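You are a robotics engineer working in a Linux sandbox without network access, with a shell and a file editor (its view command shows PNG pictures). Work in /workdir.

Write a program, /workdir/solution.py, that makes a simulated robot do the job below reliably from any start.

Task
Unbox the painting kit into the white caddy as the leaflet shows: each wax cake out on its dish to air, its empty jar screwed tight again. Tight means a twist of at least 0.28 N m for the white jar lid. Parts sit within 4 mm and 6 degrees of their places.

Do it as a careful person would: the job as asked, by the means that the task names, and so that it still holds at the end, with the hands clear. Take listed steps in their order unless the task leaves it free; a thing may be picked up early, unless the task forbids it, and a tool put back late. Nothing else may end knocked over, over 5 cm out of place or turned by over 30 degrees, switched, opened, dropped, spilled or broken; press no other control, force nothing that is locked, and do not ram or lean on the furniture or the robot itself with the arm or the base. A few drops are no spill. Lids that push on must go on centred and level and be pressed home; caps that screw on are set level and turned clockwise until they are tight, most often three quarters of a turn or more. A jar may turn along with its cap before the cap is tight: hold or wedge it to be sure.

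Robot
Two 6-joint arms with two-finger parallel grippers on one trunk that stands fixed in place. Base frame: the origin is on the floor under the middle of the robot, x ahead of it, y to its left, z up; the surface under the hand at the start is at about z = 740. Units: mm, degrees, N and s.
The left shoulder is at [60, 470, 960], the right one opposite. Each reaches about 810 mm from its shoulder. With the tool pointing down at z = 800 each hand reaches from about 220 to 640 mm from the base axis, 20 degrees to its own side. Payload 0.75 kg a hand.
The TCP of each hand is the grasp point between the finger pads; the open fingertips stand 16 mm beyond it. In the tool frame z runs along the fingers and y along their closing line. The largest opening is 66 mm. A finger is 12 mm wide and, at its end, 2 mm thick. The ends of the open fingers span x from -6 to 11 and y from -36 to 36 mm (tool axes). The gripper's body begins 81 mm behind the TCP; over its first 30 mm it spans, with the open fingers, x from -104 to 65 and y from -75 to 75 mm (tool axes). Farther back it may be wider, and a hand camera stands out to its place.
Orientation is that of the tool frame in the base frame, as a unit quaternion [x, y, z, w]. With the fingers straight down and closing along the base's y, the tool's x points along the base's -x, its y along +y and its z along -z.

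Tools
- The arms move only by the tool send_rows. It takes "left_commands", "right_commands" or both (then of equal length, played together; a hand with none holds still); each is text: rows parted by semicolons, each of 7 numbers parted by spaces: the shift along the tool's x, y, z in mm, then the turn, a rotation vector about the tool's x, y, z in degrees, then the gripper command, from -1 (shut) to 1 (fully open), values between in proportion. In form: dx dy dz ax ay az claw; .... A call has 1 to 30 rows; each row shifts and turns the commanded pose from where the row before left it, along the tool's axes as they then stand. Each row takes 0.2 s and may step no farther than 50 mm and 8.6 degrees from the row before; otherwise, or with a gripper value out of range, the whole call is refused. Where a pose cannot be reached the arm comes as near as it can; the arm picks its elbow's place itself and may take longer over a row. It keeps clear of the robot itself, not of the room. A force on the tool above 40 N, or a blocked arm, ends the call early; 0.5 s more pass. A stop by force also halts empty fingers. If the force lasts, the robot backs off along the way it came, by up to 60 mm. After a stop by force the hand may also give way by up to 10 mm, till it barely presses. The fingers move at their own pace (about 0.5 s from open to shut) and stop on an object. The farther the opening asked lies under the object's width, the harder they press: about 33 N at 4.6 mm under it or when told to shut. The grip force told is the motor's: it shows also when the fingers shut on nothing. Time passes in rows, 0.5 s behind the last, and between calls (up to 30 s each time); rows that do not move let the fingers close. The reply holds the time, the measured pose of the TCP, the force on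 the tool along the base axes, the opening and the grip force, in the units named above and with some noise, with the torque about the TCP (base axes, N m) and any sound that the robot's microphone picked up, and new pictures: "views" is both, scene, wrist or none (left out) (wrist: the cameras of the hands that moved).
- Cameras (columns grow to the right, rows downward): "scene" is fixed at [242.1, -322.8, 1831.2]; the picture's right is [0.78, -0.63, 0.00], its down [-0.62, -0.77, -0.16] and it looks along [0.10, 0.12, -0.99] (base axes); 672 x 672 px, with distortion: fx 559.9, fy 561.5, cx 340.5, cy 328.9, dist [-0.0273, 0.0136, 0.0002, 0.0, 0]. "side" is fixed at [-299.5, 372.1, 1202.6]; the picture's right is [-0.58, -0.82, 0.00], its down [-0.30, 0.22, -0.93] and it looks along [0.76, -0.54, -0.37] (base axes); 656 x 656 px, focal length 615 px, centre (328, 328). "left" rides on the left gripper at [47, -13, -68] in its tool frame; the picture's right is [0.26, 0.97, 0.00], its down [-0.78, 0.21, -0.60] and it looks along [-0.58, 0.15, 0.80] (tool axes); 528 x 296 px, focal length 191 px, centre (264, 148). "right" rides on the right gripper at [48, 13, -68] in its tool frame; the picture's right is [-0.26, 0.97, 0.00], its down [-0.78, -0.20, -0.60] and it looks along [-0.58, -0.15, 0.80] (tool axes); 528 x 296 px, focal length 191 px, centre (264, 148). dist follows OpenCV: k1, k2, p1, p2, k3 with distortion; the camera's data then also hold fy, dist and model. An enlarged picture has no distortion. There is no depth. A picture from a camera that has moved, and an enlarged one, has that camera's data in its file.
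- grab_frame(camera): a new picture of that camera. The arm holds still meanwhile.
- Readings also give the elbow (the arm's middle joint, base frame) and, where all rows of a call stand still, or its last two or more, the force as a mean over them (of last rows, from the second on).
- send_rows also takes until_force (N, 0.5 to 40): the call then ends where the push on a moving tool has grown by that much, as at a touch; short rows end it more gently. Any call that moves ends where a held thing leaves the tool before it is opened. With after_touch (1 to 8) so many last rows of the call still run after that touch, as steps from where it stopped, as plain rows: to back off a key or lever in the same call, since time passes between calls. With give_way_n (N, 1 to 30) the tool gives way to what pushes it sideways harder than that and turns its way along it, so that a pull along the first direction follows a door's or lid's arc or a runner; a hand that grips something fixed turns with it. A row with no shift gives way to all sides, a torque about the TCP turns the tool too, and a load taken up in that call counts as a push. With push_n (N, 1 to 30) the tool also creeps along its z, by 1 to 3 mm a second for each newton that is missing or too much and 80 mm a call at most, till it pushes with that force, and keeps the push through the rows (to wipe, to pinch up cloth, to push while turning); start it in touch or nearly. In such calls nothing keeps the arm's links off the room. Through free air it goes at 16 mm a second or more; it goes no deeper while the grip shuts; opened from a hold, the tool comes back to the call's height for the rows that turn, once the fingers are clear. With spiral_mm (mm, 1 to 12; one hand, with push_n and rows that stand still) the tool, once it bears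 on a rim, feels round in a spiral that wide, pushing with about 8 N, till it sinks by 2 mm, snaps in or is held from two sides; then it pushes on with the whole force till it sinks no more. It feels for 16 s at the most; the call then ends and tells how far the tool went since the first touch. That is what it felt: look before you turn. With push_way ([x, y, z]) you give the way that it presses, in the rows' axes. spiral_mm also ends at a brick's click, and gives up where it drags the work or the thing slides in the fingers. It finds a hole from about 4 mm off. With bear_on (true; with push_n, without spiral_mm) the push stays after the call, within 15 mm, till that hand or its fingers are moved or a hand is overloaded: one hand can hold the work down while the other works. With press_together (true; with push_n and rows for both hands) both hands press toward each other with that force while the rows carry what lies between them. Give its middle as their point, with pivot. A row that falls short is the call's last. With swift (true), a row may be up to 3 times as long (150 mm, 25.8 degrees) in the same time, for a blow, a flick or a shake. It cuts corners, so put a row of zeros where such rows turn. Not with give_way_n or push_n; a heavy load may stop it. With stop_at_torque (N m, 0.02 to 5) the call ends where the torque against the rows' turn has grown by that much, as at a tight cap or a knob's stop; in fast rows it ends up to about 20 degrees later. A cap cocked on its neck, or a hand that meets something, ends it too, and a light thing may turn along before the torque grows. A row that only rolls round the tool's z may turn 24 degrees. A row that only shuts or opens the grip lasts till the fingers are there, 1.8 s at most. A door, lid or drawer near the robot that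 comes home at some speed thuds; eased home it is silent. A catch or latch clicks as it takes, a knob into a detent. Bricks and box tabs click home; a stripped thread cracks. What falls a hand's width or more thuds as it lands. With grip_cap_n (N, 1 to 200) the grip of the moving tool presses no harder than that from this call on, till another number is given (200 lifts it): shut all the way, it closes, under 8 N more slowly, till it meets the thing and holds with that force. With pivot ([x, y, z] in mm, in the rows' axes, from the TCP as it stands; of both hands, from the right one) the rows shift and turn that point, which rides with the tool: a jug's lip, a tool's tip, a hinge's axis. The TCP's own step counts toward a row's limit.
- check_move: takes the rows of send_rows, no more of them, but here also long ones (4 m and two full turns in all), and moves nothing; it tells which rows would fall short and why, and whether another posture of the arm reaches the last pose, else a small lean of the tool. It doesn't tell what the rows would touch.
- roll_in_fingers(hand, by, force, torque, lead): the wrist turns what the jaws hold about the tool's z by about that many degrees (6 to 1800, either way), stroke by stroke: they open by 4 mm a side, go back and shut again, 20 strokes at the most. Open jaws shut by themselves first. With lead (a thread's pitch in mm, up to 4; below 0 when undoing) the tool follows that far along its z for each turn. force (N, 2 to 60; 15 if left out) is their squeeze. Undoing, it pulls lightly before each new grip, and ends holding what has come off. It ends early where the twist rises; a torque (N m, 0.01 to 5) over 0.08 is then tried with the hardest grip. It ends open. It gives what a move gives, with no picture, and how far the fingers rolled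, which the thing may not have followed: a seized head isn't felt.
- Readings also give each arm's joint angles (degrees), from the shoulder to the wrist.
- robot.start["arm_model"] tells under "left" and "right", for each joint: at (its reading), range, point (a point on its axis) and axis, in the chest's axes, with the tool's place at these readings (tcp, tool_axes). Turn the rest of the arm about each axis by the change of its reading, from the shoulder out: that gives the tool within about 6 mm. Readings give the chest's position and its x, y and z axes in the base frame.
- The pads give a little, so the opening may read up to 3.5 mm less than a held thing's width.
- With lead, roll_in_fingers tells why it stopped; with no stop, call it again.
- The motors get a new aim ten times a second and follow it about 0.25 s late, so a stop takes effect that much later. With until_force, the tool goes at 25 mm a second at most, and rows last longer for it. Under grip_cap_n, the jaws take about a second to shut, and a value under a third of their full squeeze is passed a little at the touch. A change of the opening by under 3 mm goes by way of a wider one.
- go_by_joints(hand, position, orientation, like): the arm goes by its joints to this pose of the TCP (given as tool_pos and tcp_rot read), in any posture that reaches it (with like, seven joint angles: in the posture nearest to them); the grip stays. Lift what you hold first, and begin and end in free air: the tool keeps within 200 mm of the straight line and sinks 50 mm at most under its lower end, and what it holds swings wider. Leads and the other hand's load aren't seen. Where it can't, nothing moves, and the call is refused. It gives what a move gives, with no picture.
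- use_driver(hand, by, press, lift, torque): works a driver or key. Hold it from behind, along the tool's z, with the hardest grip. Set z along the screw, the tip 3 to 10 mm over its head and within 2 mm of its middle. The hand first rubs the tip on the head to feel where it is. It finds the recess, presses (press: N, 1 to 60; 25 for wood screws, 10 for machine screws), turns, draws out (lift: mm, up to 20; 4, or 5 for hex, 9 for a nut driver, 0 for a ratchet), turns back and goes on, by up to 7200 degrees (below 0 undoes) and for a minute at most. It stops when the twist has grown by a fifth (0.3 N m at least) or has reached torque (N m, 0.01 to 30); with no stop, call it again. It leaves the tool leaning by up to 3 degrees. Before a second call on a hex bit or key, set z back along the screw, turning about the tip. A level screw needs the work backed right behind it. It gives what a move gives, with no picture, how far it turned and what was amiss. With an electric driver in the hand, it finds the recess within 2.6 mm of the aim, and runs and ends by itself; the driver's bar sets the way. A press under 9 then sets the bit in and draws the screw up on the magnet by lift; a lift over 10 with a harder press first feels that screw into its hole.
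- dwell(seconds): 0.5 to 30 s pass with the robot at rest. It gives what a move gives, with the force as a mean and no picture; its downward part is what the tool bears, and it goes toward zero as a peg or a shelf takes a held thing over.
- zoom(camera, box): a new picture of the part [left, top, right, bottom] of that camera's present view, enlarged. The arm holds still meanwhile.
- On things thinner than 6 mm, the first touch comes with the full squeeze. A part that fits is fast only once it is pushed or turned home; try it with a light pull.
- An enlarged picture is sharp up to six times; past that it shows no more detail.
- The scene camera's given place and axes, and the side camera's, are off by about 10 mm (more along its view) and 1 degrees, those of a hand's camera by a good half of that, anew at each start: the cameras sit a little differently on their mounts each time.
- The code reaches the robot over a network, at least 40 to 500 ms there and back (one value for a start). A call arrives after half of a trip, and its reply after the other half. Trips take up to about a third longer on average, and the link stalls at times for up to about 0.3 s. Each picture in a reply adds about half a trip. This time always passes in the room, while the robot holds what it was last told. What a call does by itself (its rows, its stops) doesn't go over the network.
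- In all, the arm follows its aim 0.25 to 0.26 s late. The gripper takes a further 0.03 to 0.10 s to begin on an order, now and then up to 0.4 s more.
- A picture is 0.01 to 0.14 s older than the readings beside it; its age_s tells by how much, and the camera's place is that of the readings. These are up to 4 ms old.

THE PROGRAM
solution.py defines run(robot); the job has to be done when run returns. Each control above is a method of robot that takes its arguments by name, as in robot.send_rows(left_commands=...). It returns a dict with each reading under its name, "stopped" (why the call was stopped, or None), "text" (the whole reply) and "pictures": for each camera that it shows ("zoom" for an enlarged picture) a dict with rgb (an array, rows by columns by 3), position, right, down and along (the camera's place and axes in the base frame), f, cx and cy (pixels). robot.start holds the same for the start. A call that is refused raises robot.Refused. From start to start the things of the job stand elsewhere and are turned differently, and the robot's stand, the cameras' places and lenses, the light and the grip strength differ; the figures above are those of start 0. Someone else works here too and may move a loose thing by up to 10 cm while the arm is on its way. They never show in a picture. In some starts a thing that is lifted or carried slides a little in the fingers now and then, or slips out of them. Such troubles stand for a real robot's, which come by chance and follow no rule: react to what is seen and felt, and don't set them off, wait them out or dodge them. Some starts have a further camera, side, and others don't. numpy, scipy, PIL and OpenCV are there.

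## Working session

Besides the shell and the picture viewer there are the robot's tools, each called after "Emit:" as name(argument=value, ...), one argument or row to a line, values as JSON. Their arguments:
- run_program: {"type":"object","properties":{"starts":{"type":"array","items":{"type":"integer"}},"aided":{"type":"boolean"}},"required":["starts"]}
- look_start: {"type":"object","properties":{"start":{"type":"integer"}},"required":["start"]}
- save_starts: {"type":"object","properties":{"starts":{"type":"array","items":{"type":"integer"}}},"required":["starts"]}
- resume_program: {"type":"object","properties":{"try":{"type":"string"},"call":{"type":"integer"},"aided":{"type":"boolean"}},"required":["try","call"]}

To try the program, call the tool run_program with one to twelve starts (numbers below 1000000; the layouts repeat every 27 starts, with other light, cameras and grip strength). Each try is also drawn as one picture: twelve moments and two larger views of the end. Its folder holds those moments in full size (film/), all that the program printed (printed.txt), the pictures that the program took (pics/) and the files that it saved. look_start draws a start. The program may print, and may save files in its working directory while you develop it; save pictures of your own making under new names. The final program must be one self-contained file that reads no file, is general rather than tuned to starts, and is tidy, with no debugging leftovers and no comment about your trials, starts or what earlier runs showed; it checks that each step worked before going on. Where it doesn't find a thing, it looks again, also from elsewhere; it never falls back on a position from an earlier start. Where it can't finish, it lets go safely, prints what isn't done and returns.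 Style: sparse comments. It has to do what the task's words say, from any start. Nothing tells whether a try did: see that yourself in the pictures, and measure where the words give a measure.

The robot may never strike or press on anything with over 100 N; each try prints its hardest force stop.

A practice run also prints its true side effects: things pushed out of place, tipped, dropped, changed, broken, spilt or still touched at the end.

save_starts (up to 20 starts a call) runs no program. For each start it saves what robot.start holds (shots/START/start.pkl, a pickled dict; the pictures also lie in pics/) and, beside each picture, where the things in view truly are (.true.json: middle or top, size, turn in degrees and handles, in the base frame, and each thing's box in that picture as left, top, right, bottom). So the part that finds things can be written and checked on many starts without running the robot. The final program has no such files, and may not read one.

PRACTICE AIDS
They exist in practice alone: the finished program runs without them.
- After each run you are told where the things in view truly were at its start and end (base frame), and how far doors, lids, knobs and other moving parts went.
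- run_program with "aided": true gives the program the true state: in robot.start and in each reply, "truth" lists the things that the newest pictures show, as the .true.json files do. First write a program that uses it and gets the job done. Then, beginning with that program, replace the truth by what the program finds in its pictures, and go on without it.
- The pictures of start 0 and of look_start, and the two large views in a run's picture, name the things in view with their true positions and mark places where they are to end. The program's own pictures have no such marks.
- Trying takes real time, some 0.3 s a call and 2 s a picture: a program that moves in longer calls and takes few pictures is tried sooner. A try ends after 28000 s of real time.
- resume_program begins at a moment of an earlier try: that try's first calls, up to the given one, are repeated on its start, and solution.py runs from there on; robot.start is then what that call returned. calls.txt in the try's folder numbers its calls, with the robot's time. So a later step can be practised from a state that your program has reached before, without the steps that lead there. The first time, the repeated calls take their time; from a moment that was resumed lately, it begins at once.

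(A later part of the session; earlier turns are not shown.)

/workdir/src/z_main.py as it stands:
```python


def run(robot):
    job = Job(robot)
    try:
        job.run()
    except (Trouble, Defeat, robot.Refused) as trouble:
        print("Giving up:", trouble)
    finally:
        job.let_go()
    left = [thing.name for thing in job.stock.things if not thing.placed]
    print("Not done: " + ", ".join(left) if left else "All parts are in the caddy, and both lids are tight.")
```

```bash
cd /workdir; sed -n 1,211p src/b_edges.py
```

```text
# ---------------------------------------------------------------- pictures and edge fitting

WHITE = vec(225, 225, 220)
WOOD = vec(190, 155, 100)
CREAM = vec(215, 200, 175)
PURPLE = vec(85, 58, 110)
LILAC = vec(175, 135, 195)
BLACK = vec(35, 35, 35)
SHADE = vec(140, 140, 135)
GREEN = vec(175, 190, 185)
RING = {"pink": vec(240, 140, 185), "blue": vec(65, 105, 205)}
PLASTIC = {"pink": vec(235, 115, 165), "blue": vec(35, 85, 200)}
WAX = {"pink": vec(240, 110, 115), "blue": vec(70, 140, 215)}
HUE = "hue"
FINE, ROUGH, CREASE = 1, 2, 3


class View:
    """A picture without distortion; pose takes camera axes (right, down, along) to the base frame."""

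    def __init__(self, pic, gain=1.0):
        rgb = np.ascontiguousarray(pic["rgb"])
        self.f, self.c = float(pic["f"]), vec(pic["cx"] - 0.5, pic["cy"] - 0.5)
        if pic.get("dist") is not None:
            K = np.array([[self.f, 0, self.c[0]], [0, pic.get("fy", self.f), self.c[1]], [0, 0, 1]])
            square = K.copy()
            square[1, 1] = self.f
            rgb = cv2.undistort(rgb, K, np.asarray(pic["dist"], float), None, square)
        self.img = (rgb * gain).astype(np.float32)
        self.size = vec(rgb.shape[1], rgb.shape[0])
        u, _, vt = np.linalg.svd(np.stack([pic["right"], pic["down"], pic["along"]], 1))
        self.told = Pose(pic["position"], u @ vt)
        self.pose = self.told
        self.hidden = np.zeros(rgb.shape[:2], np.float32)
        self.tints, self.chroma, self.shade = {}, None, 0.0

    def tint(self, thing):
        if thing.name not in self.tints:
            self.chroma = self.chroma or chroma(self.img)
            self.tints[thing.name] = thing.tint(*self.chroma, self.shade).astype(np.float32)
        return self.tints[thing.name]

    def project(self, points, pose=None):
        pose = pose or self.pose
        d = (np.asarray(points, float) - pose.p) @ pose.R
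        return d[..., :2] / np.maximum(d[..., 2:], 1e-3) * self.f + self.c

    def ray(self, uv):
        d = (np.asarray(uv, float) - self.c) / self.f
        return unit(np.concatenate([d, np.ones(d.shape[:-1] + (1,))], -1) @ self.pose.R.T)

    def at_height(self, uv, z):
        d = self.ray(uv)
        return self.pose.p + d * ((z - self.pose.p[2]) / np.minimum(d[..., 2:], -1e-3))

    def inside(self, uv, margin=3):
        return ((uv > margin) & (uv < self.size - 1 - margin)).all(-1)

    def open_at(self, uv):
        return self.inside(uv, 4) & (self.sample(uv, self.hidden) < 0.5)

    def sample(self, uv, img=None):
        uv = np.clip(np.asarray(uv), -1e4, 1e4).astype(np.float32)
        img = self.img if img is None else img
        grid = np.resize(uv, (uv.size // 2048 + 1, min(uv.size // 2 + 1, 1024), 2))
        out = cv2.remap(img, grid, None, cv2.INTER_LINEAR, borderMode=cv2.BORDER_REPLICATE)
        return out.reshape(-1, *img.shape[2:])[:uv.size // 2].reshape(uv.shape[:-1] + img.shape[2:])

    def scale(self, point):
        """Pixels per millimetre at a point."""
        return self.f / max((np.asarray(point) - self.pose.p) @ self.pose.R[:, 2], 1.0)


class Edges:
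    """Points on edges, with tangent t, outward direction n and the step in log colour along n."""

    def __init__(self, p, t, n, step, tag=0):
        self.p = np.asarray(p, float).reshape(-1, 3)
        self.t, self.n, self.step = (np.broadcast_to(a, self.p.shape).astype(float) for a in (t, n, step))
        self.tag = np.broadcast_to(tag, len(self.p)).copy()

    def __len__(self):
        return len(self.p)

    def __getitem__(self, k):
        return Edges(self.p[k], self.t[k], self.n[k], self.step[k], self.tag[k])

    def __add__(self, other):
        return join([self, other])

    def moved(self, pose):
        return Edges(pose(self.p), self.t @ pose.R.T, self.n @ pose.R.T, self.step, self.tag)


def join(parts):
    return Edges(*(np.concatenate([getattr(e, k) for e in parts]) for k in ("p", "t", "n", "step", "tag")))


def contrast(inner, outer):
    """Colour step across an edge. With no outer colour any step will do; with HUE, light and shade don't count."""
    if outer is HUE:
        step = contrast(inner, vec(195, 188, 172))
        return step - step.mean()
    return np.zeros(3) if outer is None else np.log((outer + 10) / (inner + 10))


def circle(centre, radius, inner, outer, count=32, tag=0, axis=Z):
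    u, v = across(axis)
    a = np.arange(count)[:, None] * 2 * np.pi / count
    n = np.cos(a) * u + np.sin(a) * v
    return Edges(np.asarray(centre) + radius * n, np.cross(unit(axis), n), n, contrast(inner, outer), tag)


def segment(a, b, out, inner, outer, count, tag=0):
    a, b = np.asarray(a, float), np.asarray(b, float)
    s = (np.arange(count)[:, None] + 1.0) / (count + 1)
    return Edges(a + s * (b - a), unit(b - a), out, contrast(inner, outer), tag)


def rectangle(centre, hx, hy, inner, outer, gap=5.0, tag=0, trim=0.0):
    parts = []
    for out, along, reach, half in ((X, Y, hx, hy), (-X, Y, hx, hy), (Y, X, hy, hx), (-Y, X, hy, hx)):
        mid, half = np.asarray(centre) + out * reach, half - trim
        parts.append(segment(mid - along * half, mid + along * half, out, inner, outer, max(3, int(2 * half / gap)), tag))
    return join(parts)


def image_normals(view, e, pose=None):
    uv = view.project(e.p, pose)
    t = unit(view.project(e.p + 0.2 * e.t, pose) - uv)
    n = np.stack([t[:, 1], -t[:, 0]], 1)
    n *= np.where(((view.project(e.p + 0.2 * e.n, pose) - uv) * n).sum(1) < 0, -1, 1)[:, None]
    return uv, t, n


def match_edges(view, e, reach, pose=None):
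    """For each model edge point, the best edge across it: image point, normal, weight, and whether it is in view."""
    uv, t, n = image_normals(view, e, pose)
    s = np.arange(-np.ceil(reach) - 3, np.ceil(reach) + 3.01, 0.5)
    line = uv[:, None] + s[None, :, None] * n[:, None]
    profile = sum(view.sample(line + k * t[:, None]) for k in (-1, 0, 1)) / 3
    level = np.log(profile + 10)
    step = level[:, 6:] - level[:, :-6]
    want = unit(e.step)[:, None]
    along = (step * want).sum(2)
    rest = step - along[..., None] * want
    size = np.linalg.norm(e.step, axis=1)[:, None]
    by_hue = (np.abs(e.step.sum(1, keepdims=True)) < 1e-6) & (size > 0)
    stray = np.linalg.norm(rest - np.where(by_hue, 1.0, 0.6)[..., None] * rest.mean(2, keepdims=True), axis=2)
    rise = profile[:, 5:-1] - profile[:, 1:-5]
    sharp = np.where(by_hue, (rise * want).sum(2), np.linalg.norm(rise, axis=2))
    free = np.linalg.norm(step, axis=2)
    score = np.where(size > 0, np.minimum(along, 1.3 * size) - np.where(by_hue, 0.25, 0.7) * stray, np.minimum(free, 0.5))
    peak = np.zeros_like(sharp, bool)
    peak[:, 1:-1] = (sharp[:, 1:-1] >= sharp[:, :-2]) & (sharp[:, 1:-1] > sharp[:, 2:])
    s = s[3:-3]
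    peak &= np.abs(s) <= reach + 0.5
    peak &= view.sample(line[:, 3:-3], view.hidden) < 0.5
    rated = np.where(peak, score * (1 - 0.5 * (s / (reach + 1)) ** 2), -1)
    k, rows = np.clip(rated.argmax(1), 1, len(s) - 2), np.arange(len(e))
    a, b, c = sharp[rows, k - 1], sharp[rows, k], sharp[rows, k + 1]
    offset = s[k] + 0.5 * np.clip(0.5 * (a - c) / np.minimum(a - 2 * b + c, -1e-6), -1, 1)
    seen = view.open_at(uv)
    weight = np.clip(score[rows, k] / np.maximum(0.4 * size[:, 0], 0.12), 0, 1) * (rated[rows, k] > 0.05) * seen
    return uv + offset[:, None] * n, n, weight, seen


class Fit:
    """Result of fit_edges: parameters, their covariance, and the share of the edges in view that were found."""

    def __init__(self, x, info, found, seen, tags, misses):
        self.x, self.info, self.cov = x, info, np.linalg.inv(info)
        self.found, self.seen, self.tags, self.misses = found, seen, tags, misses
        self.count = int(found.sum())
        self.share = self.count / max(seen.sum(), 1)

    def share_of(self, *tags):
        mine = np.isin(self.tags, tags) & self.seen
        return (self.found & mine).sum() / max(mine.sum(), 1)


def fit_edges(scene, x, spread, reaches=(6, 4, 2.5, 2), prior=None, noise=1.2):
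    """Adjusts x till the edges lie on those of the pictures; scene(x) lists (view, edges, camera pose, in sight)."""
    x = np.array(x, float)
    centre = x.copy() if prior is None else np.asarray(prior, float)
    spread = np.asarray(spread, float)
    pull = np.diag(spread ** -2.0) if spread.ndim == 1 else np.linalg.inv(spread)

    def points(x):
        return np.concatenate([v.project(e.p, pose) for v, e, pose, _ in scene(x)])

    for reach in reaches:
        now = scene(x)
        found = [match_edges(v, e, reach, pose) for v, e, pose, _ in now]
        target, n, weight, seen = (np.concatenate(a) for a in zip(*found))
        sight = np.concatenate([np.broadcast_to(s, len(e)) for _, e, _, s in now])
        tags = np.concatenate([e.tag for _, e, _, _ in now])
        slack = np.where(tags == ROUGH, 1.8, 1.0)
        weight, seen, uv = weight * sight, seen & sight, points(x)
        J = np.stack([((points(x + 0.02 * d) - uv) * n).sum(1) / 0.02 for d in np.eye(len(x))], 1)
        gap = ((target - uv) * n).sum(1)
        dx = np.zeros(len(x))
        for width in np.geomspace(reach, max(0.2 * reach, 0.6), 6):
            w = weight / (1 + ((gap - J @ dx) / (width * slack)) ** 2) ** 2 / (noise * slack) ** 2
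            info = J.T @ (J * w[:, None]) + pull
            dx = np.linalg.solve(info, J.T @ (w * gap) + pull @ (centre - x))
        x = x + dx
    misses = gap - J @ dx
    return Fit(x, info, (weight > 0.3) & (np.abs(misses) < 1.2 * slack), seen, tags, misses)
```

```bash
cd /workdir && wc -l src/*.py exp/*.py && cat build.sh
```

```text
   172 src/a_geom.py
   211 src/b_edges.py
   163 src/c_model.py
   105 src/d_kin.py
   324 src/e_arm.py
    88 src/f_overhead.py
   223 src/g_things.py
   146 src/h_detect.py
   230 src/i_plan.py
   137 src/j_survey.py
   277 src/k_handling.py
   266 src/l_jars.py
    89 src/m_job.py
    12 src/z_main.py
    44 exp/base0.py
   102 exp/dbg.py
    26 exp/e1.py
    33 exp/e10.py
    57 exp/e11.py
    10 exp/e12.py
    20 exp/e13.py
    24 exp/e2.py
    15 exp/e3.py
    34 exp/e4.py
    27 exp/e5.py
    32 exp/e6.py
    24 exp/e7.py
    13 exp/e8.py
    14 exp/e9.py
     5 exp/full.py
  2923 total
#!/bin/bash
# build.sh [extra files]: solution.py = src/[a-y]_*.py + extras (default src/z_main.py)
cd /workdir; cat src/[a-y]_*.py ${@:-src/z_main.py} > solution.py
```

```bash
cd /workdir && cat src/a_geom.py src/d_kin.py src/e_arm.py
```

```text
import functools
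import itertools

import cv2
import numpy as np
from scipy import ndimage
from scipy.optimize import least_squares
from scipy.spatial.transform import Rotation

X, Y, Z = np.eye(3)
NEVER = 1e6
DOWN = np.diag([-1.0, 1.0, -1.0])
SIDE = {"left": 1.0, "right": -1.0}


class Trouble(Exception):
    """A step did not work out."""


def vec(*a):
    return np.array(a, float)


def norm(v):
    return float(np.linalg.norm(v))


def unit(v):
    v = np.asarray(v, float)
    return v / (np.linalg.norm(v, axis=-1, keepdims=True) + 1e-12)


def rot(v):
    """Rotation matrix of a rotation vector in degrees."""
    return cv2.Rodrigues(np.radians(np.asarray(v, float)))[0]


def rotvec(R):
    return np.degrees(Rotation.from_matrix(R).as_rotvec())


def angle(a, b):
    return float(np.degrees(np.arccos(np.clip(unit(a) @ unit(b), -1, 1))))


def swing(a, b):
    """The least rotation that takes direction a to direction b."""
    axis = np.cross(unit(a), unit(b))
    return rot(unit(axis if norm(axis) > 1e-9 else across(a)[0]) * angle(a, b))


def across(a):
    u = unit(np.cross(a, X if abs(unit(a)[0]) < 0.8 else Y))
    return u, np.cross(unit(a), u)


def wrap(deg, period=360.0):
    return (deg + period / 2) % period - period / 2


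def heading(v):
    return float(np.degrees(np.arctan2(v[1], v[0])))


def flat(deg):
    return vec(np.cos(np.radians(deg)), np.sin(np.radians(deg)), 0)


class Pose:
    def __init__(self, p=(0, 0, 0), R=None):
        self.p = np.array(p, float)
        self.R = np.eye(3) if R is None else np.array(R, float)

    def __mul__(self, other):
        return Pose(self.p + self.R @ other.p, self.R @ other.R)

    def __call__(self, points):
        return np.asarray(points, float) @ self.R.T + self.p

    def inv(self):
        return Pose(-self.R.T @ self.p, self.R.T)

    def shifted(self, d):
        return Pose(self.p + d, self.R)

    def nudged(self, x):
        """Shifted by x[:3] and turned in place by x[3:], both along the outer frame's axes."""
        return Pose(self.p + x[:3], rot(x[3:6]) @ self.R)

    def minus(self, other):
        return np.r_[self.p - other.p, rotvec(self.R @ other.R.T)]

    def toward(self, other, t):
        return self.nudged(other.minus(self) * t)


def planar(x, y, turn):
    return Pose((x, y, 0), rot(Z * turn))


class Solids:
    """Boxes and cylinders, by centre, axes and half sizes; a cylinder lies along its own z."""

    def __init__(self, centre=(), axes=(), half=(), is_round=()):
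        self.centre, self.half = np.reshape(centre, (-1, 3)), np.reshape(half, (-1, 3))
        self.axes, self.is_round = np.reshape(axes, (-1, 3, 3)), np.array(is_round, bool)

    def __add__(self, other):
        return Solids(*(np.concatenate([getattr(s, k) for s in (self, other)]) for k in ("centre", "axes", "half", "is_round")))

    def __getitem__(self, k):
        return Solids(self.centre[k], self.axes[k], self.half[k], self.is_round[k])

    def moved(self, pose):
        return Solids(pose(self.centre), pose.R @ self.axes, self.half, self.is_round)

    def local(self, points):
        return (np.asarray(points, float)[None] - self.centre[:, None]) @ self.axes

    def distances(self, points):
        """Signed distance from each solid to each point."""
        d = np.abs(self.local(points))
        d[self.is_round, :, 0] = np.hypot(d[self.is_round, :, 0], d[self.is_round, :, 1])
        d[self.is_round, :, 1] = -1e3
        d -= self.half[:, None]
        return np.sqrt((np.maximum(d, 0) ** 2).sum(2)) + np.minimum(d.max(2), 0)

    def distance(self, points):
        return self.distances(points).min(0, initial=1e3)

    def near(self, point, reach):
        return self[self.distances([point])[:, 0] < reach]

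    def top(self, points, grow=0.0):
        """The height of the highest upright solid under or over each point."""
        d = np.abs(self.local(points)[..., :2]) - self.half[:, None, :2]
        return np.where((d < grow).all(2), (self.centre[:, 2] + self.half[:, 2])[:, None], 0).max(0)

    def skin(self, gap):
        """Points on the surfaces, about so far apart."""
        parts = []
        for centre, axes, half, is_round in zip(self.centre, self.axes, self.half, self.is_round):
            grid = np.stack(np.meshgrid(*[np.linspace(-1, 1, int(2 * h / gap) + 2) for h in half]), -1).reshape(-1, 3)
            grid = grid[np.abs(grid).max(1) > 0.999]
            if is_round:
                grid[:, :2] = unit(grid[:, :2]) * np.abs(grid[:, :2]).max(1, keepdims=True)
            parts.append(grid * half @ axes.T + centre)
        return np.vstack(parts)

    def hides(self, points, eye, slack=0.7):
        p = self.local(points)
        d = self.local([eye]) - p
        d[np.abs(d) < 1e-9] = 1e-9
        half = np.maximum(self.half * np.where(self.is_round[:, None], (0.85, 0.85, 1), 1) - slack, 0.1)[:, None]
        a, b = (-half - p) / d, (half - p) / d
        enter, leave = np.minimum(a, b).max(2), np.maximum(a, b).min(2)
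        return ((leave > np.maximum(enter, 0)) & (enter < 1)).any(0)


def box(x, y, z):
    spans = np.array([x, y, z], float)
    return Solids(spans.mean(1), np.eye(3), np.abs(spans[:, 1] - spans[:, 0]) / 2, [False])


def cylinder(radius, low, high):
    return Solids(Z * (low + high) / 2, np.eye(3), (radius, radius, (high - low) / 2), [True])


def open_box(hx, hy, wall, low, floor, high):
    x, y = (-hx, hx), (-hy, hy)
    walls = [box((s * hx, s * (hx - wall)), y, (low, high)) + box(x, (s * hy, s * (hy - wall)), (low, high)) for s in (1, -1)]
    return sum(walls, box(x, y, (low, floor)))


# ---------------------------------------------------------------- kinematics and the hand's shape

UPPER, ELBOW_BEND, FORE, HAND = 305.94, 11.25, 300.0, 200.0
Q_LOW, Q_HIGH = vec(-175, -104, 2, -175, -105, -175), vec(175, 70, 178, 175, 126, 175)
TIP, PAD_X = 16.0, 3.3
MASSES = (0.8, 0.7, 0.7)


def about_y(deg):
    c, s = np.cos(np.radians(deg)), np.sin(np.radians(deg))
    return np.array([[c, 0, s], [0, 1, 0], [-s, 0, c]])


def about_z(deg):
    c, s = np.cos(np.radians(deg)), np.sin(np.radians(deg))
    return np.array([[c, -s, 0], [s, c, 0], [0, 0, 1]])


def shoulder(side):
    return vec(60, 470 * side, 960)


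def chain(side, q, stretch=(0.0, 0.0)):
    """Tool pose, elbow, wrist and the joints' axes at the six joint angles q."""
    waist = about_z(-side * q[0])
    elbow = shoulder(side) + waist @ about_y(q[1] + ELBOW_BEND)[:, 2] * (UPPER + stretch[0])
    fore = waist @ about_y(q[1] + q[2])
    wrist = elbow + fore[:, 2] * (FORE + stretch[1])
    rolled = fore @ about_z(-side * q[3])
    R = rolled @ about_y(q[4]) @ about_z(-side * q[5])
    axes = np.array([-side * Z, waist[:, 1], waist[:, 1], -side * fore[:, 2], rolled[:, 1], -side * R[:, 2]])
    return Pose(wrist + R[:, 2] * HAND, R), elbow, wrist, axes


def jacobian(side, q):
    """Tool shift (mm) and turn (degrees) for each degree of each joint."""
    tool, elbow, wrist, axes = chain(side, q)
    levers = tool.p - np.array([shoulder(side)] * 2 + [elbow] + [wrist] * 3)
    return np.vstack([np.radians(np.cross(axes, levers)).T, axes.T])


def gravity_torques(side, q):
    tool, elbow, wrist, axes = chain(side, q)
    base = shoulder(side)
    weights = [(1, base + 0.7 * (elbow - base)), (2, elbow + 0.6 * (wrist - elbow)), (5, tool((-8, 0, -110)))]
    pivots = [base, base, elbow, wrist, wrist, wrist]
    return vec(*[sum(axes[j] @ np.cross(at - pivots[j], -Z) * m * 0.0098 for m, (last, at) in zip(MASSES, weights) if last >= j)
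                 for j in range(6)])


def inverse(side, pose, near=None):
    """Joint angles for a tool pose, elbow up, or None; near picks the wrist's branch."""
    d = pose.p - pose.R[:, 2] * HAND - shoulder(side)
    length = norm(d)
    if not 130 < length < UPPER + FORE - 0.3:
        return None
    q0 = -side * heading(d)
    lift = np.degrees(np.arccos((UPPER ** 2 + length ** 2 - FORE ** 2) / (2 * UPPER * length)))
    bend = np.degrees(np.arccos((length ** 2 - UPPER ** 2 - FORE ** 2) / (2 * UPPER * FORE)))
    q1, q2 = np.degrees(np.arccos(d[2] / length)) - lift - ELBOW_BEND, bend + ELBOW_BEND
    W = (about_z(-side * q0) @ about_y(q1 + q2)).T @ pose.R
    q4 = np.degrees(np.arccos(np.clip(W[2, 2], -1, 1)))
    q3, q5 = -side * np.degrees(np.arctan2(W[1, 2], W[0, 2])), -side * np.degrees(np.arctan2(W[2, 1], -W[2, 0]))
    q = vec(q0, q1, q2, q3, q4, q5)
    flipped = vec(q0, q1, q2, wrap(q3 + 180), -q4, wrap(q5 + 180))
    if near is None:
        return flipped if abs(q3) > 105 else q
    q = flipped if near[4] < 0 else q
    q[[3, 5]] = near[[3, 5]] + wrap(q[[3, 5]] - near[[3, 5]])
    return q


def finger_point(s, width, x, y, back):
    """A point of finger s, y out from its inner face and back from its tip, in the tool frame."""
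    return vec(x, s * (width / 2 + y + 0.097 * back), TIP - back)


def finger_edges(width, eye, length=26.0):
    parts = []
    for s in (1, -1):
        near, far, outer = (finger_point(s, width, x, y, 0) for x, y in ((8.3, 0), (-1.65, 0), (8.3, 1.55)))
        parts += [segment(outer, finger_point(s, width, 8.3 + 0.195 * length, 1.55 + 0.354 * length, length),
                          X + s * Y, BLACK, WHITE, 24), segment(near, outer, X + Z, BLACK, WHITE, 2)]
        if s * eye[1] < width / 2 - 3:
            parts += [segment(near, far, -s * Y, BLACK, WHITE, 8),
                      segment(far, finger_point(s, width, -1.65 - 0.355 * length, 0, length), -s * Y, BLACK, WHITE, 24)]
    return join(parts)


def finger_section(s, width, back):
    thick = np.interp(back, (0, 38, 55, 75), (1.6, 15.5, 30, 34))
    near, far = 8.3 + 0.2 * back + np.interp(back, (38, 55), (0, 3)), -1.7 - 0.355 * min(back, 50)
    inner = -0.097 * back * (back > 45)
    return np.array([finger_point(s, width, x, y, back) for x in (near, far) for y in (inner, thick)])


def finger_mask(view, tool, width, grow=3):
    mask = np.zeros(view.img.shape[:2], np.uint8)
    for s in (1, -1):
        for a, b in ((0, 38), (38, 55), (55, 68)):
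            uv = view.project(tool(np.vstack([finger_section(s, width, a), finger_section(s, width, b)])))
            cv2.fillConvexPoly(mask, cv2.convexHull(np.clip(uv, -3000, 3000).round().astype(np.int32)), 1)
    return cv2.dilate(mask, np.ones((2 * grow + 1,) * 2, np.uint8)).astype(np.float32)


# ---------------------------------------------------------------- one arm: where it truly is, and how to move it

BASE, OFFSET, GIVE, STRETCH, PAD, MOUNT, LOCAL = (slice(a, b) for a, b in zip((0, 6, 12, 18, 20, 23, 29), (6, 12, 18, 20, 23, 29, 35)))
LOCAL_SPREAD = vec(0.7, 0.7, 0.7, 0.2, 0.2, 0.3)
MODEL_SPREAD = np.r_[14, 14, 3, 0.3, 0.3, 1.2, 1, 1, 1, 3, 2, 2, 0.01, 0.15, 0.3, 0.6, 0.8, 0.01, 0.7, 0.7, 0.6, 0.6, 0.6,
                     7, 7, 7, 0.6, 0.6, 0.6, LOCAL_SPREAD]
OPEN = 66.0
LEARNING = vec(0.5, 0.5, 0.3, 0.4, 0.3, 0.4)
LEAST_MOVE = vec(0.03, 0.12, 0.1, 0.08, 0.06, 0.15)


class Arm:
    """The readings come from the motors; a Kalman filter fed by the hand's camera turns them into true poses."""

    def __init__(self, rig, name):
        self.rig, self.name, self.side = rig, name, SIDE[name]
        self.x, self.P = np.zeros(len(MODEL_SPREAD)), np.diag(MODEL_SPREAD ** 2)
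        self.q, self.opening, self.cap = None, OPEN, None
        self.read(rig.robot.start)
        self.aim = self.q.copy()
        self.lead = np.array([[-0.17, -1.8, -0.5, -0.15, -0.3, -0.15], [0.17, -0.4, -0.1, 0.15, 0.0, 0.15]])
        self.mount = self.told.inv() * View(rig.robot.start["pictures"][name]).told
        self.known, self.gain = False, 1.0
        self.load, self.hold, self.held_width, self.origin = None, None, 0.0, None

    def read(self, reply):
        key = self.name + "_"
        if key + "tool_pos" not in reply:
            return
        self.told = Pose(reply[key + "tool_pos"], Rotation.from_quat(reply[key + "tcp_rot"]).as_matrix())
        self.width, self.force = reply[key + "gripper_width"], np.array(reply[key + "ft_force"])
        self.torque = np.array(reply[key + "ft_torque"])
        q = np.delete(np.array(reply[key + "joint angles"], float), 2)
        J = jacobian(self.side, q)
        q = q + np.linalg.solve(J.T @ J + 0.5 * np.eye(6), J.T @ self.told.minus(chain(self.side, q)[0]))
        if self.q is not None:
            keep = np.exp(-norm(J @ (q - self.q) * vec(1, 1, 1, 3, 3, 3)) / 150 - 0.002)
            self.x[LOCAL] *= keep
            self.P[LOCAL] *= keep
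            self.P[:, LOCAL] *= keep
            self.P[LOCAL, LOCAL] += np.diag(LOCAL_SPREAD ** 2) * (1 - keep ** 2)
        self.q = q

    def true_pose(self, q, x=None):
        x = self.x if x is None else x
        tool = chain(self.side, q + x[OFFSET] + x[GIVE] * gravity_torques(self.side, q), x[STRETCH])[0] * Pose(x[PAD])
        pivot = Pose(shoulder(self.side))
        return (self.rig.from_base * pivot.nudged(x[BASE]) * pivot.inv() * tool).nudged(x[LOCAL])

    def camera_pose(self, x=None):
        x = self.x if x is None else x
        return self.true_pose(self.q, x) * self.mount.nudged(x[MOUNT])

    @property
    def pose(self):
        return self.true_pose(self.q)

    def joints_for(self, pose, near=None, exact=True):
        """Joint readings at which the tool truly has this pose, or None."""
        pivot = Pose(shoulder(self.side))
        to_arm = (self.rig.from_base * pivot.nudged(self.x[BASE]) * pivot.inv()).inv()
        q = inverse(self.side, to_arm * pose * Pose(-self.x[PAD]), None if near is None else near + self.x[OFFSET])
        if q is None:
            return None
        q = q - self.x[OFFSET]
        for _ in range(2 * exact):
            J = jacobian(self.side, q + self.x[OFFSET])
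            miss = pose.minus(self.true_pose(q))
            q = q + np.linalg.solve(J.T @ J + 0.002 * np.eye(6), J.T @ np.r_[to_arm.R @ miss[:3], to_arm.R @ miss[3:]])
        return q

    # -- seeing

    def picture(self, box=None):
        if box is None:
            pic = self.rig.call("grab_frame", camera=self.name)["pictures"][self.name]
        else:
            pic = self.rig.call("zoom", camera=self.name, box=[int(round(b)) for b in box])["pictures"]["zoom"]
        return self.place_view(View(pic, self.gain))

    def place_view(self, view):
        view.pose, view.tool, view.shade = self.camera_pose(), self.pose, 1.0
        view.hidden = finger_mask(view, view.tool, self.width)
        return view

    def camera_slopes(self):
        now = self.camera_pose()
        return np.stack([self.camera_pose(self.x + 0.01 * d).minus(now) / 0.01 for d in np.eye(len(self.x))], 1)

    def absorb(self, H, change, cov):
        """Updates the filter, given the change and the remaining covariance of the quantity H x."""
        before = H @ self.P @ H.T
        gain = self.P @ H.T @ np.linalg.inv(before)
        self.x = self.x + gain @ change
        self.P = self.P - gain @ (before - cov) @ gain.T
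        return gain

    def fix(self, view):
        """Corrects the hand's pose by the fixed things in a fresh view; tells whether that worked."""
        H = self.camera_slopes()
        spread = H @ self.P @ H.T
        site, fit = self.rig.site, None
        if self.known:
            doubt = np.sqrt(np.trace(spread[3:, 3:])) / 57 + np.sqrt(np.trace(spread[:3, :3])) / 120
            first = float(np.clip(1.5 * doubt * view.f, 3, 12))
            fit = site.fit_camera(view, spread, (first, 0.6 * first + 0.8, 2.5, 2))
        if fit is None or fit.share < 0.55:
            wide = site.search_camera(view, spread + np.diag(vec(3, 3, 3, 1, 1, 1) ** 2), 3.0 if self.known else 10.0)
            if wide and wide.share > 0.6 and wide.count > 150:
                fit = site.fit_camera(view, spread, (2.5, 2), wide.x)
        good = fit is not None and fit.share >= 0.55 and fit.count >= (25 if self.known else 150)
        if good:
            seen = view.pose.nudged(fit.x)
            gain = self.absorb(H, fit.x, fit.cov)
            self.x = self.x + gain @ seen.minus(self.camera_pose())
            self.known = True
        self.place_view(view)
        return good

    def look(self, box=None):
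        view = self.picture(box)
        view.fixed = self.fix(view)
        return view

    def learn_mount(self, views):
        """Finds the camera's place on the hand from the fingertips; views are (view, opening)."""
        mount = self.mount
        grid = np.arange(-19.5, 19.6, 1.5)
        shifts = np.stack(np.meshgrid(grid, grid, grid), -1).reshape(-1, 3)
        score = np.zeros(len(shifts))
        for view, width in views:
            view.hidden[:] = 0
            e = finger_edges(width, np.zeros(3), 12)[::3]
            light = cv2.GaussianBlur(np.clip(view.img.mean(2), 45, 110), (0, 0), 2)
            n, uv = image_normals(view, e, mount)[2], view.project(e.p[None] - shifts[:, None], mount)
            score += (view.sample(uv + 5 * n, light) - view.sample(uv - 5 * n, light)).sum(1)
        x = np.r_[shifts[score.argmax()], 0, 0, 0]
        spread = self.P[MOUNT, MOUNT]
        for length, reaches in ((12, (12, 8, 6, 4)), (26, (6, 4, 3, 2, 2))):
            edges = [finger_edges(width, mount.p + x[:3], length) for _, width in views]
            fit = fit_edges(lambda x: [(v, e, mount.nudged(x), True) for (v, _), e in zip(views, edges)], x, spread, reaches,
                            self.x[MOUNT], noise=2.0)
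            x = fit.x
        if fit.share > 0.55:
            self.absorb(np.eye(len(self.x))[MOUNT], x - self.x[MOUNT], fit.cov)
        return fit.share > 0.55

    # -- moving

    def rows(self, aims):
        """Rows that take the commanded pose through these joint angles."""
        rows, before = [], chain(self.side, self.aim)[0]
        for aim in aims:
            after = chain(self.side, aim)[0]
            step = before.inv() * after
            rows.append(" ".join("%.4f" % v for v in (*step.p, *rotvec(step.R), self.opening / 33 - 1)))
            before, self.aim = after, aim
        return {self.name + "_commands": ";".join(rows)}

    def leads(self, q):
        """How far a command must run ahead of each joint to turn it backward or forward."""
        return self.lead * vec(1, max(gravity_torques(self.side, q)[1], 2.0) / 7.5, 1, 1, 1, 1)

    def aims_along(self, path):
        """Commands for a path of joint angles, and the way that each joint turns last."""
        aims, before, lead, way = [], self.q, self.aim - self.q, np.zeros(6)
        for q in path:
            moves = np.abs(q - before) > 0.9 * LEAST_MOVE
            way = np.where(moves, np.sign(q - before), way)
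            low, high = self.leads(q)
            lead = np.where(way > 0, high, np.where(way < 0, low, np.clip(lead, 0.8 * low + 0.2 * high, 0.2 * low + 0.8 * high)))
            aim, last = np.clip(q + lead, Q_LOW + 0.5, Q_HIGH - 0.5), aims[-1] if aims else self.aim
            step = chain(self.side, aim)[0].minus(chain(self.side, last)[0])
            count = int(max(norm(step[:3]) / 46, norm(step[3:]) / 8.0)) + 1
            aims += [last + (aim - last) * (k + 1) / count for k in range(count)]
            before = np.where(moves, q, before)
        return aims, way

    def learn_leads(self, goal, way):
        for j in np.flatnonzero(way):
            self.lead[int(way[j] > 0), j] += LEARNING[j] * np.clip(goal[j] - self.q[j], -0.8, 0.8)
        self.lead = np.clip(self.lead, -3.5, 1.5)
        middle = self.lead.mean(0)
        self.lead = np.array([np.minimum(self.lead[0], middle), np.maximum(self.lead[1], middle)])

    def jump(self, q):
        """Goes to joint angles in one call, if the robot finds a way; unlike rows, this sets the wrist's branch."""
        aim = np.clip(q + self.leads(q).mean(0), Q_LOW + 0.5, Q_HIGH - 0.5)
        pose = chain(self.side, aim)[0]
        try:
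            reply = self.rig.call("go_by_joints", hand=self.name, position=pose.p.tolist(), like=np.insert(aim, 2, 0).tolist(),
                                  orientation=Rotation.from_matrix(pose.R).as_quat().tolist())
        except self.rig.robot.Refused:
            return False
        self.aim = self.q.copy() if reply["stopped"] else aim
        return not reply["stopped"]

    def anchor(self):
        """Sets the commanded pose to where the arm stands, after the robot has changed it by itself."""
        if not self.jump(self.q):
            self.aim = self.q.copy()

    def follow(self, path, free=True, **options):
        return self.rig.follow({self: path}, free, **options)

    def line(self, target, step=12.0, turn=4.0, start=None):
        """Joint angles along a straight line to a true pose."""
        q = self.q if start is None else start
        start = self.true_pose(q)
        gap = target.minus(start)
        path = []
        for share in eased(max(norm(gap[:3]) / step, norm(gap[3:]) / turn)):
            q = self.joints_for(start.toward(target, share), q)
            if q is None or (q < Q_LOW).any() or (q > Q_HIGH).any():
                raise Trouble("the %s arm cannot reach that far" % self.name)
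            path.append(q)
        return path

    def move(self, target, step=12.0, **options):
        return self.follow(self.line(target, step), **options)

    def slopes(self, point):
        now = self.pose * Pose(point)
        return np.stack([(self.true_pose(self.q + 0.01 * d) * Pose(point)).minus(now) / 0.01 for d in np.eye(6)], 1)

    def settle(self, target, within=(0.6, 2.5, 1.0), point=(0, 0, 0), tries=6):
        """Trims the pose till a point of the tool is within tolerances sideways, in height and in angle."""
        weights = 1 / np.repeat(within, (2, 1, 3))
        for attempt in range(tries + 1):
            miss = (target * Pose(point)).minus(self.pose * Pose(point)) * weights
            error = max(norm(miss[:2]), abs(miss[2]), norm(miss[3:]))
            if error < 1 or attempt == tries:
                return error
            J = self.slopes(point) * weights[:, None]
            stiff = vec(1, 2, 1, 0.6, 0.6, 0.3) / max(error, 1)
            for _ in range(3):
                dq = np.linalg.solve(J.T @ J + np.diag(stiff ** 2), J.T @ miss)
                stiff = np.where(np.abs(dq) < LEAST_MOVE, 1e3, stiff)
            self.follow([self.q + dq * share for share in eased(np.abs(dq).max() / 1.5)])

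    def ease_in(self, target, point, depth, play):
        """Lowers a point of the tool to a target that lies so deep in a hollow; tells whether it got there.

        It goes in short steps and steers all the while, so that a part that bears lightly on the rim slides in.
        """
        way, ahead, waits, stalls = np.zeros(6), 0.0, 0, 0
        slack = np.eye(6)[1] * max(self.q[1] + self.leads(self.q)[1, 1] - 0.15 - self.aim[1], 0)
        while stalls < 7 and waits < 30:
            before = self.pose * Pose(point)
            miss = (target * Pose(point)).minus(before)
            left, inside = -miss[2], -miss[2] < depth - 2.5
            if left < 0.9 or (inside and left < 2.5 and ahead > 1.8):
                return True
            drop = min(left, 6.0 if inside else 2.2)
            if depth < left < depth + 3.5 and norm(miss[:2]) > 1.6 * play and waits < 3:
                drop = 0.4
            waits += drop < 1
            drop = float(np.clip(2.6 + 0.3 * stalls + 3 * inside - ahead, 0, drop)) * (self.force[2] < 11)
            J = self.slopes(point)
            dq = np.linalg.solve(J.T @ J + 0.01 * np.eye(6), J.T @ np.r_[np.clip(0.7 * miss[:2], -2, 2), -drop, 0.3 * miss[3:]])
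            turned = (np.sign(dq) != way) & (np.abs(dq) > vec(0.03, NEVER, 0.12, NEVER, NEVER, NEVER))
            way = np.where(turned, np.sign(dq), way)
            aim = np.where(turned, self.q + np.where(dq > 0, *self.leads(self.q)[::-1]), self.aim) + dq + slack
            slack = 0.0
            if not self.rig.send(self.rows([aim]), [self]):
                return False
            sunk = before.p[2] - self.pose(point)[2]
            ahead = max(ahead + drop - sunk, 0.0)
            stalls += ahead > 1.8 and sunk < 0.5
        return False

    def grip(self, opening, force=None):
        options = {} if force in (None, self.cap) else {"grip_cap_n": force}
        self.opening, self.cap = float(np.clip(opening, 0, OPEN)), force or self.cap
        return self.rig.call("send_rows", **self.rows([self.aim]), **options)


def eased(steps):
    """Shares of a way of so many steps that starts and ends gently."""
    count = int(np.ceil(steps))
    if count < 2:
        return [1.0]
    t = (np.arange(count + 2) + 1.0) / (count + 2)
    return 0.35 * t + 0.65 * (3 - 2 * t) * t * t


class Rig:
    """The robot, its two arms, and the way from the base frame to the work frame."""

    def __init__(self, robot):
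        self.robot, self.from_base, self.site, self.arms = robot, Pose(), Site(), {}
        self.arms = {name: Arm(self, name) for name in SIDE}

    def call(self, control, **arguments):
        reply = getattr(self.robot, control)(**arguments)
        for arm in self.arms.values():
            arm.read(reply)
        return reply

    def send(self, rows, arms, **options):
        reply = self.call("send_rows", **rows, **options)
        if reply["stopped"] or "out of reach" in reply["text"]:
            for arm in arms:
                arm.anchor()
            return False
        return True

    def follow(self, paths, free=True, **options):
        """Moves arms through their paths of joint angles; tells whether they went all the way."""
        plans = {arm: arm.aims_along(path) for arm, path in paths.items()}
        count = max(len(aims) for aims, _ in plans.values())
        count += count > 6 and free
        for k in range(0, count, 30):
            rows = {}
            for arm, (aims, _) in plans.items():
                rows.update(arm.rows((aims + aims[-1:] * count)[k:min(k + 30, count)]))
            if not self.send(rows, paths, **options):
                return False
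        for arm, (_, way) in plans.items():
            if free:
                arm.learn_leads(paths[arm][-1], way)
        return True
```

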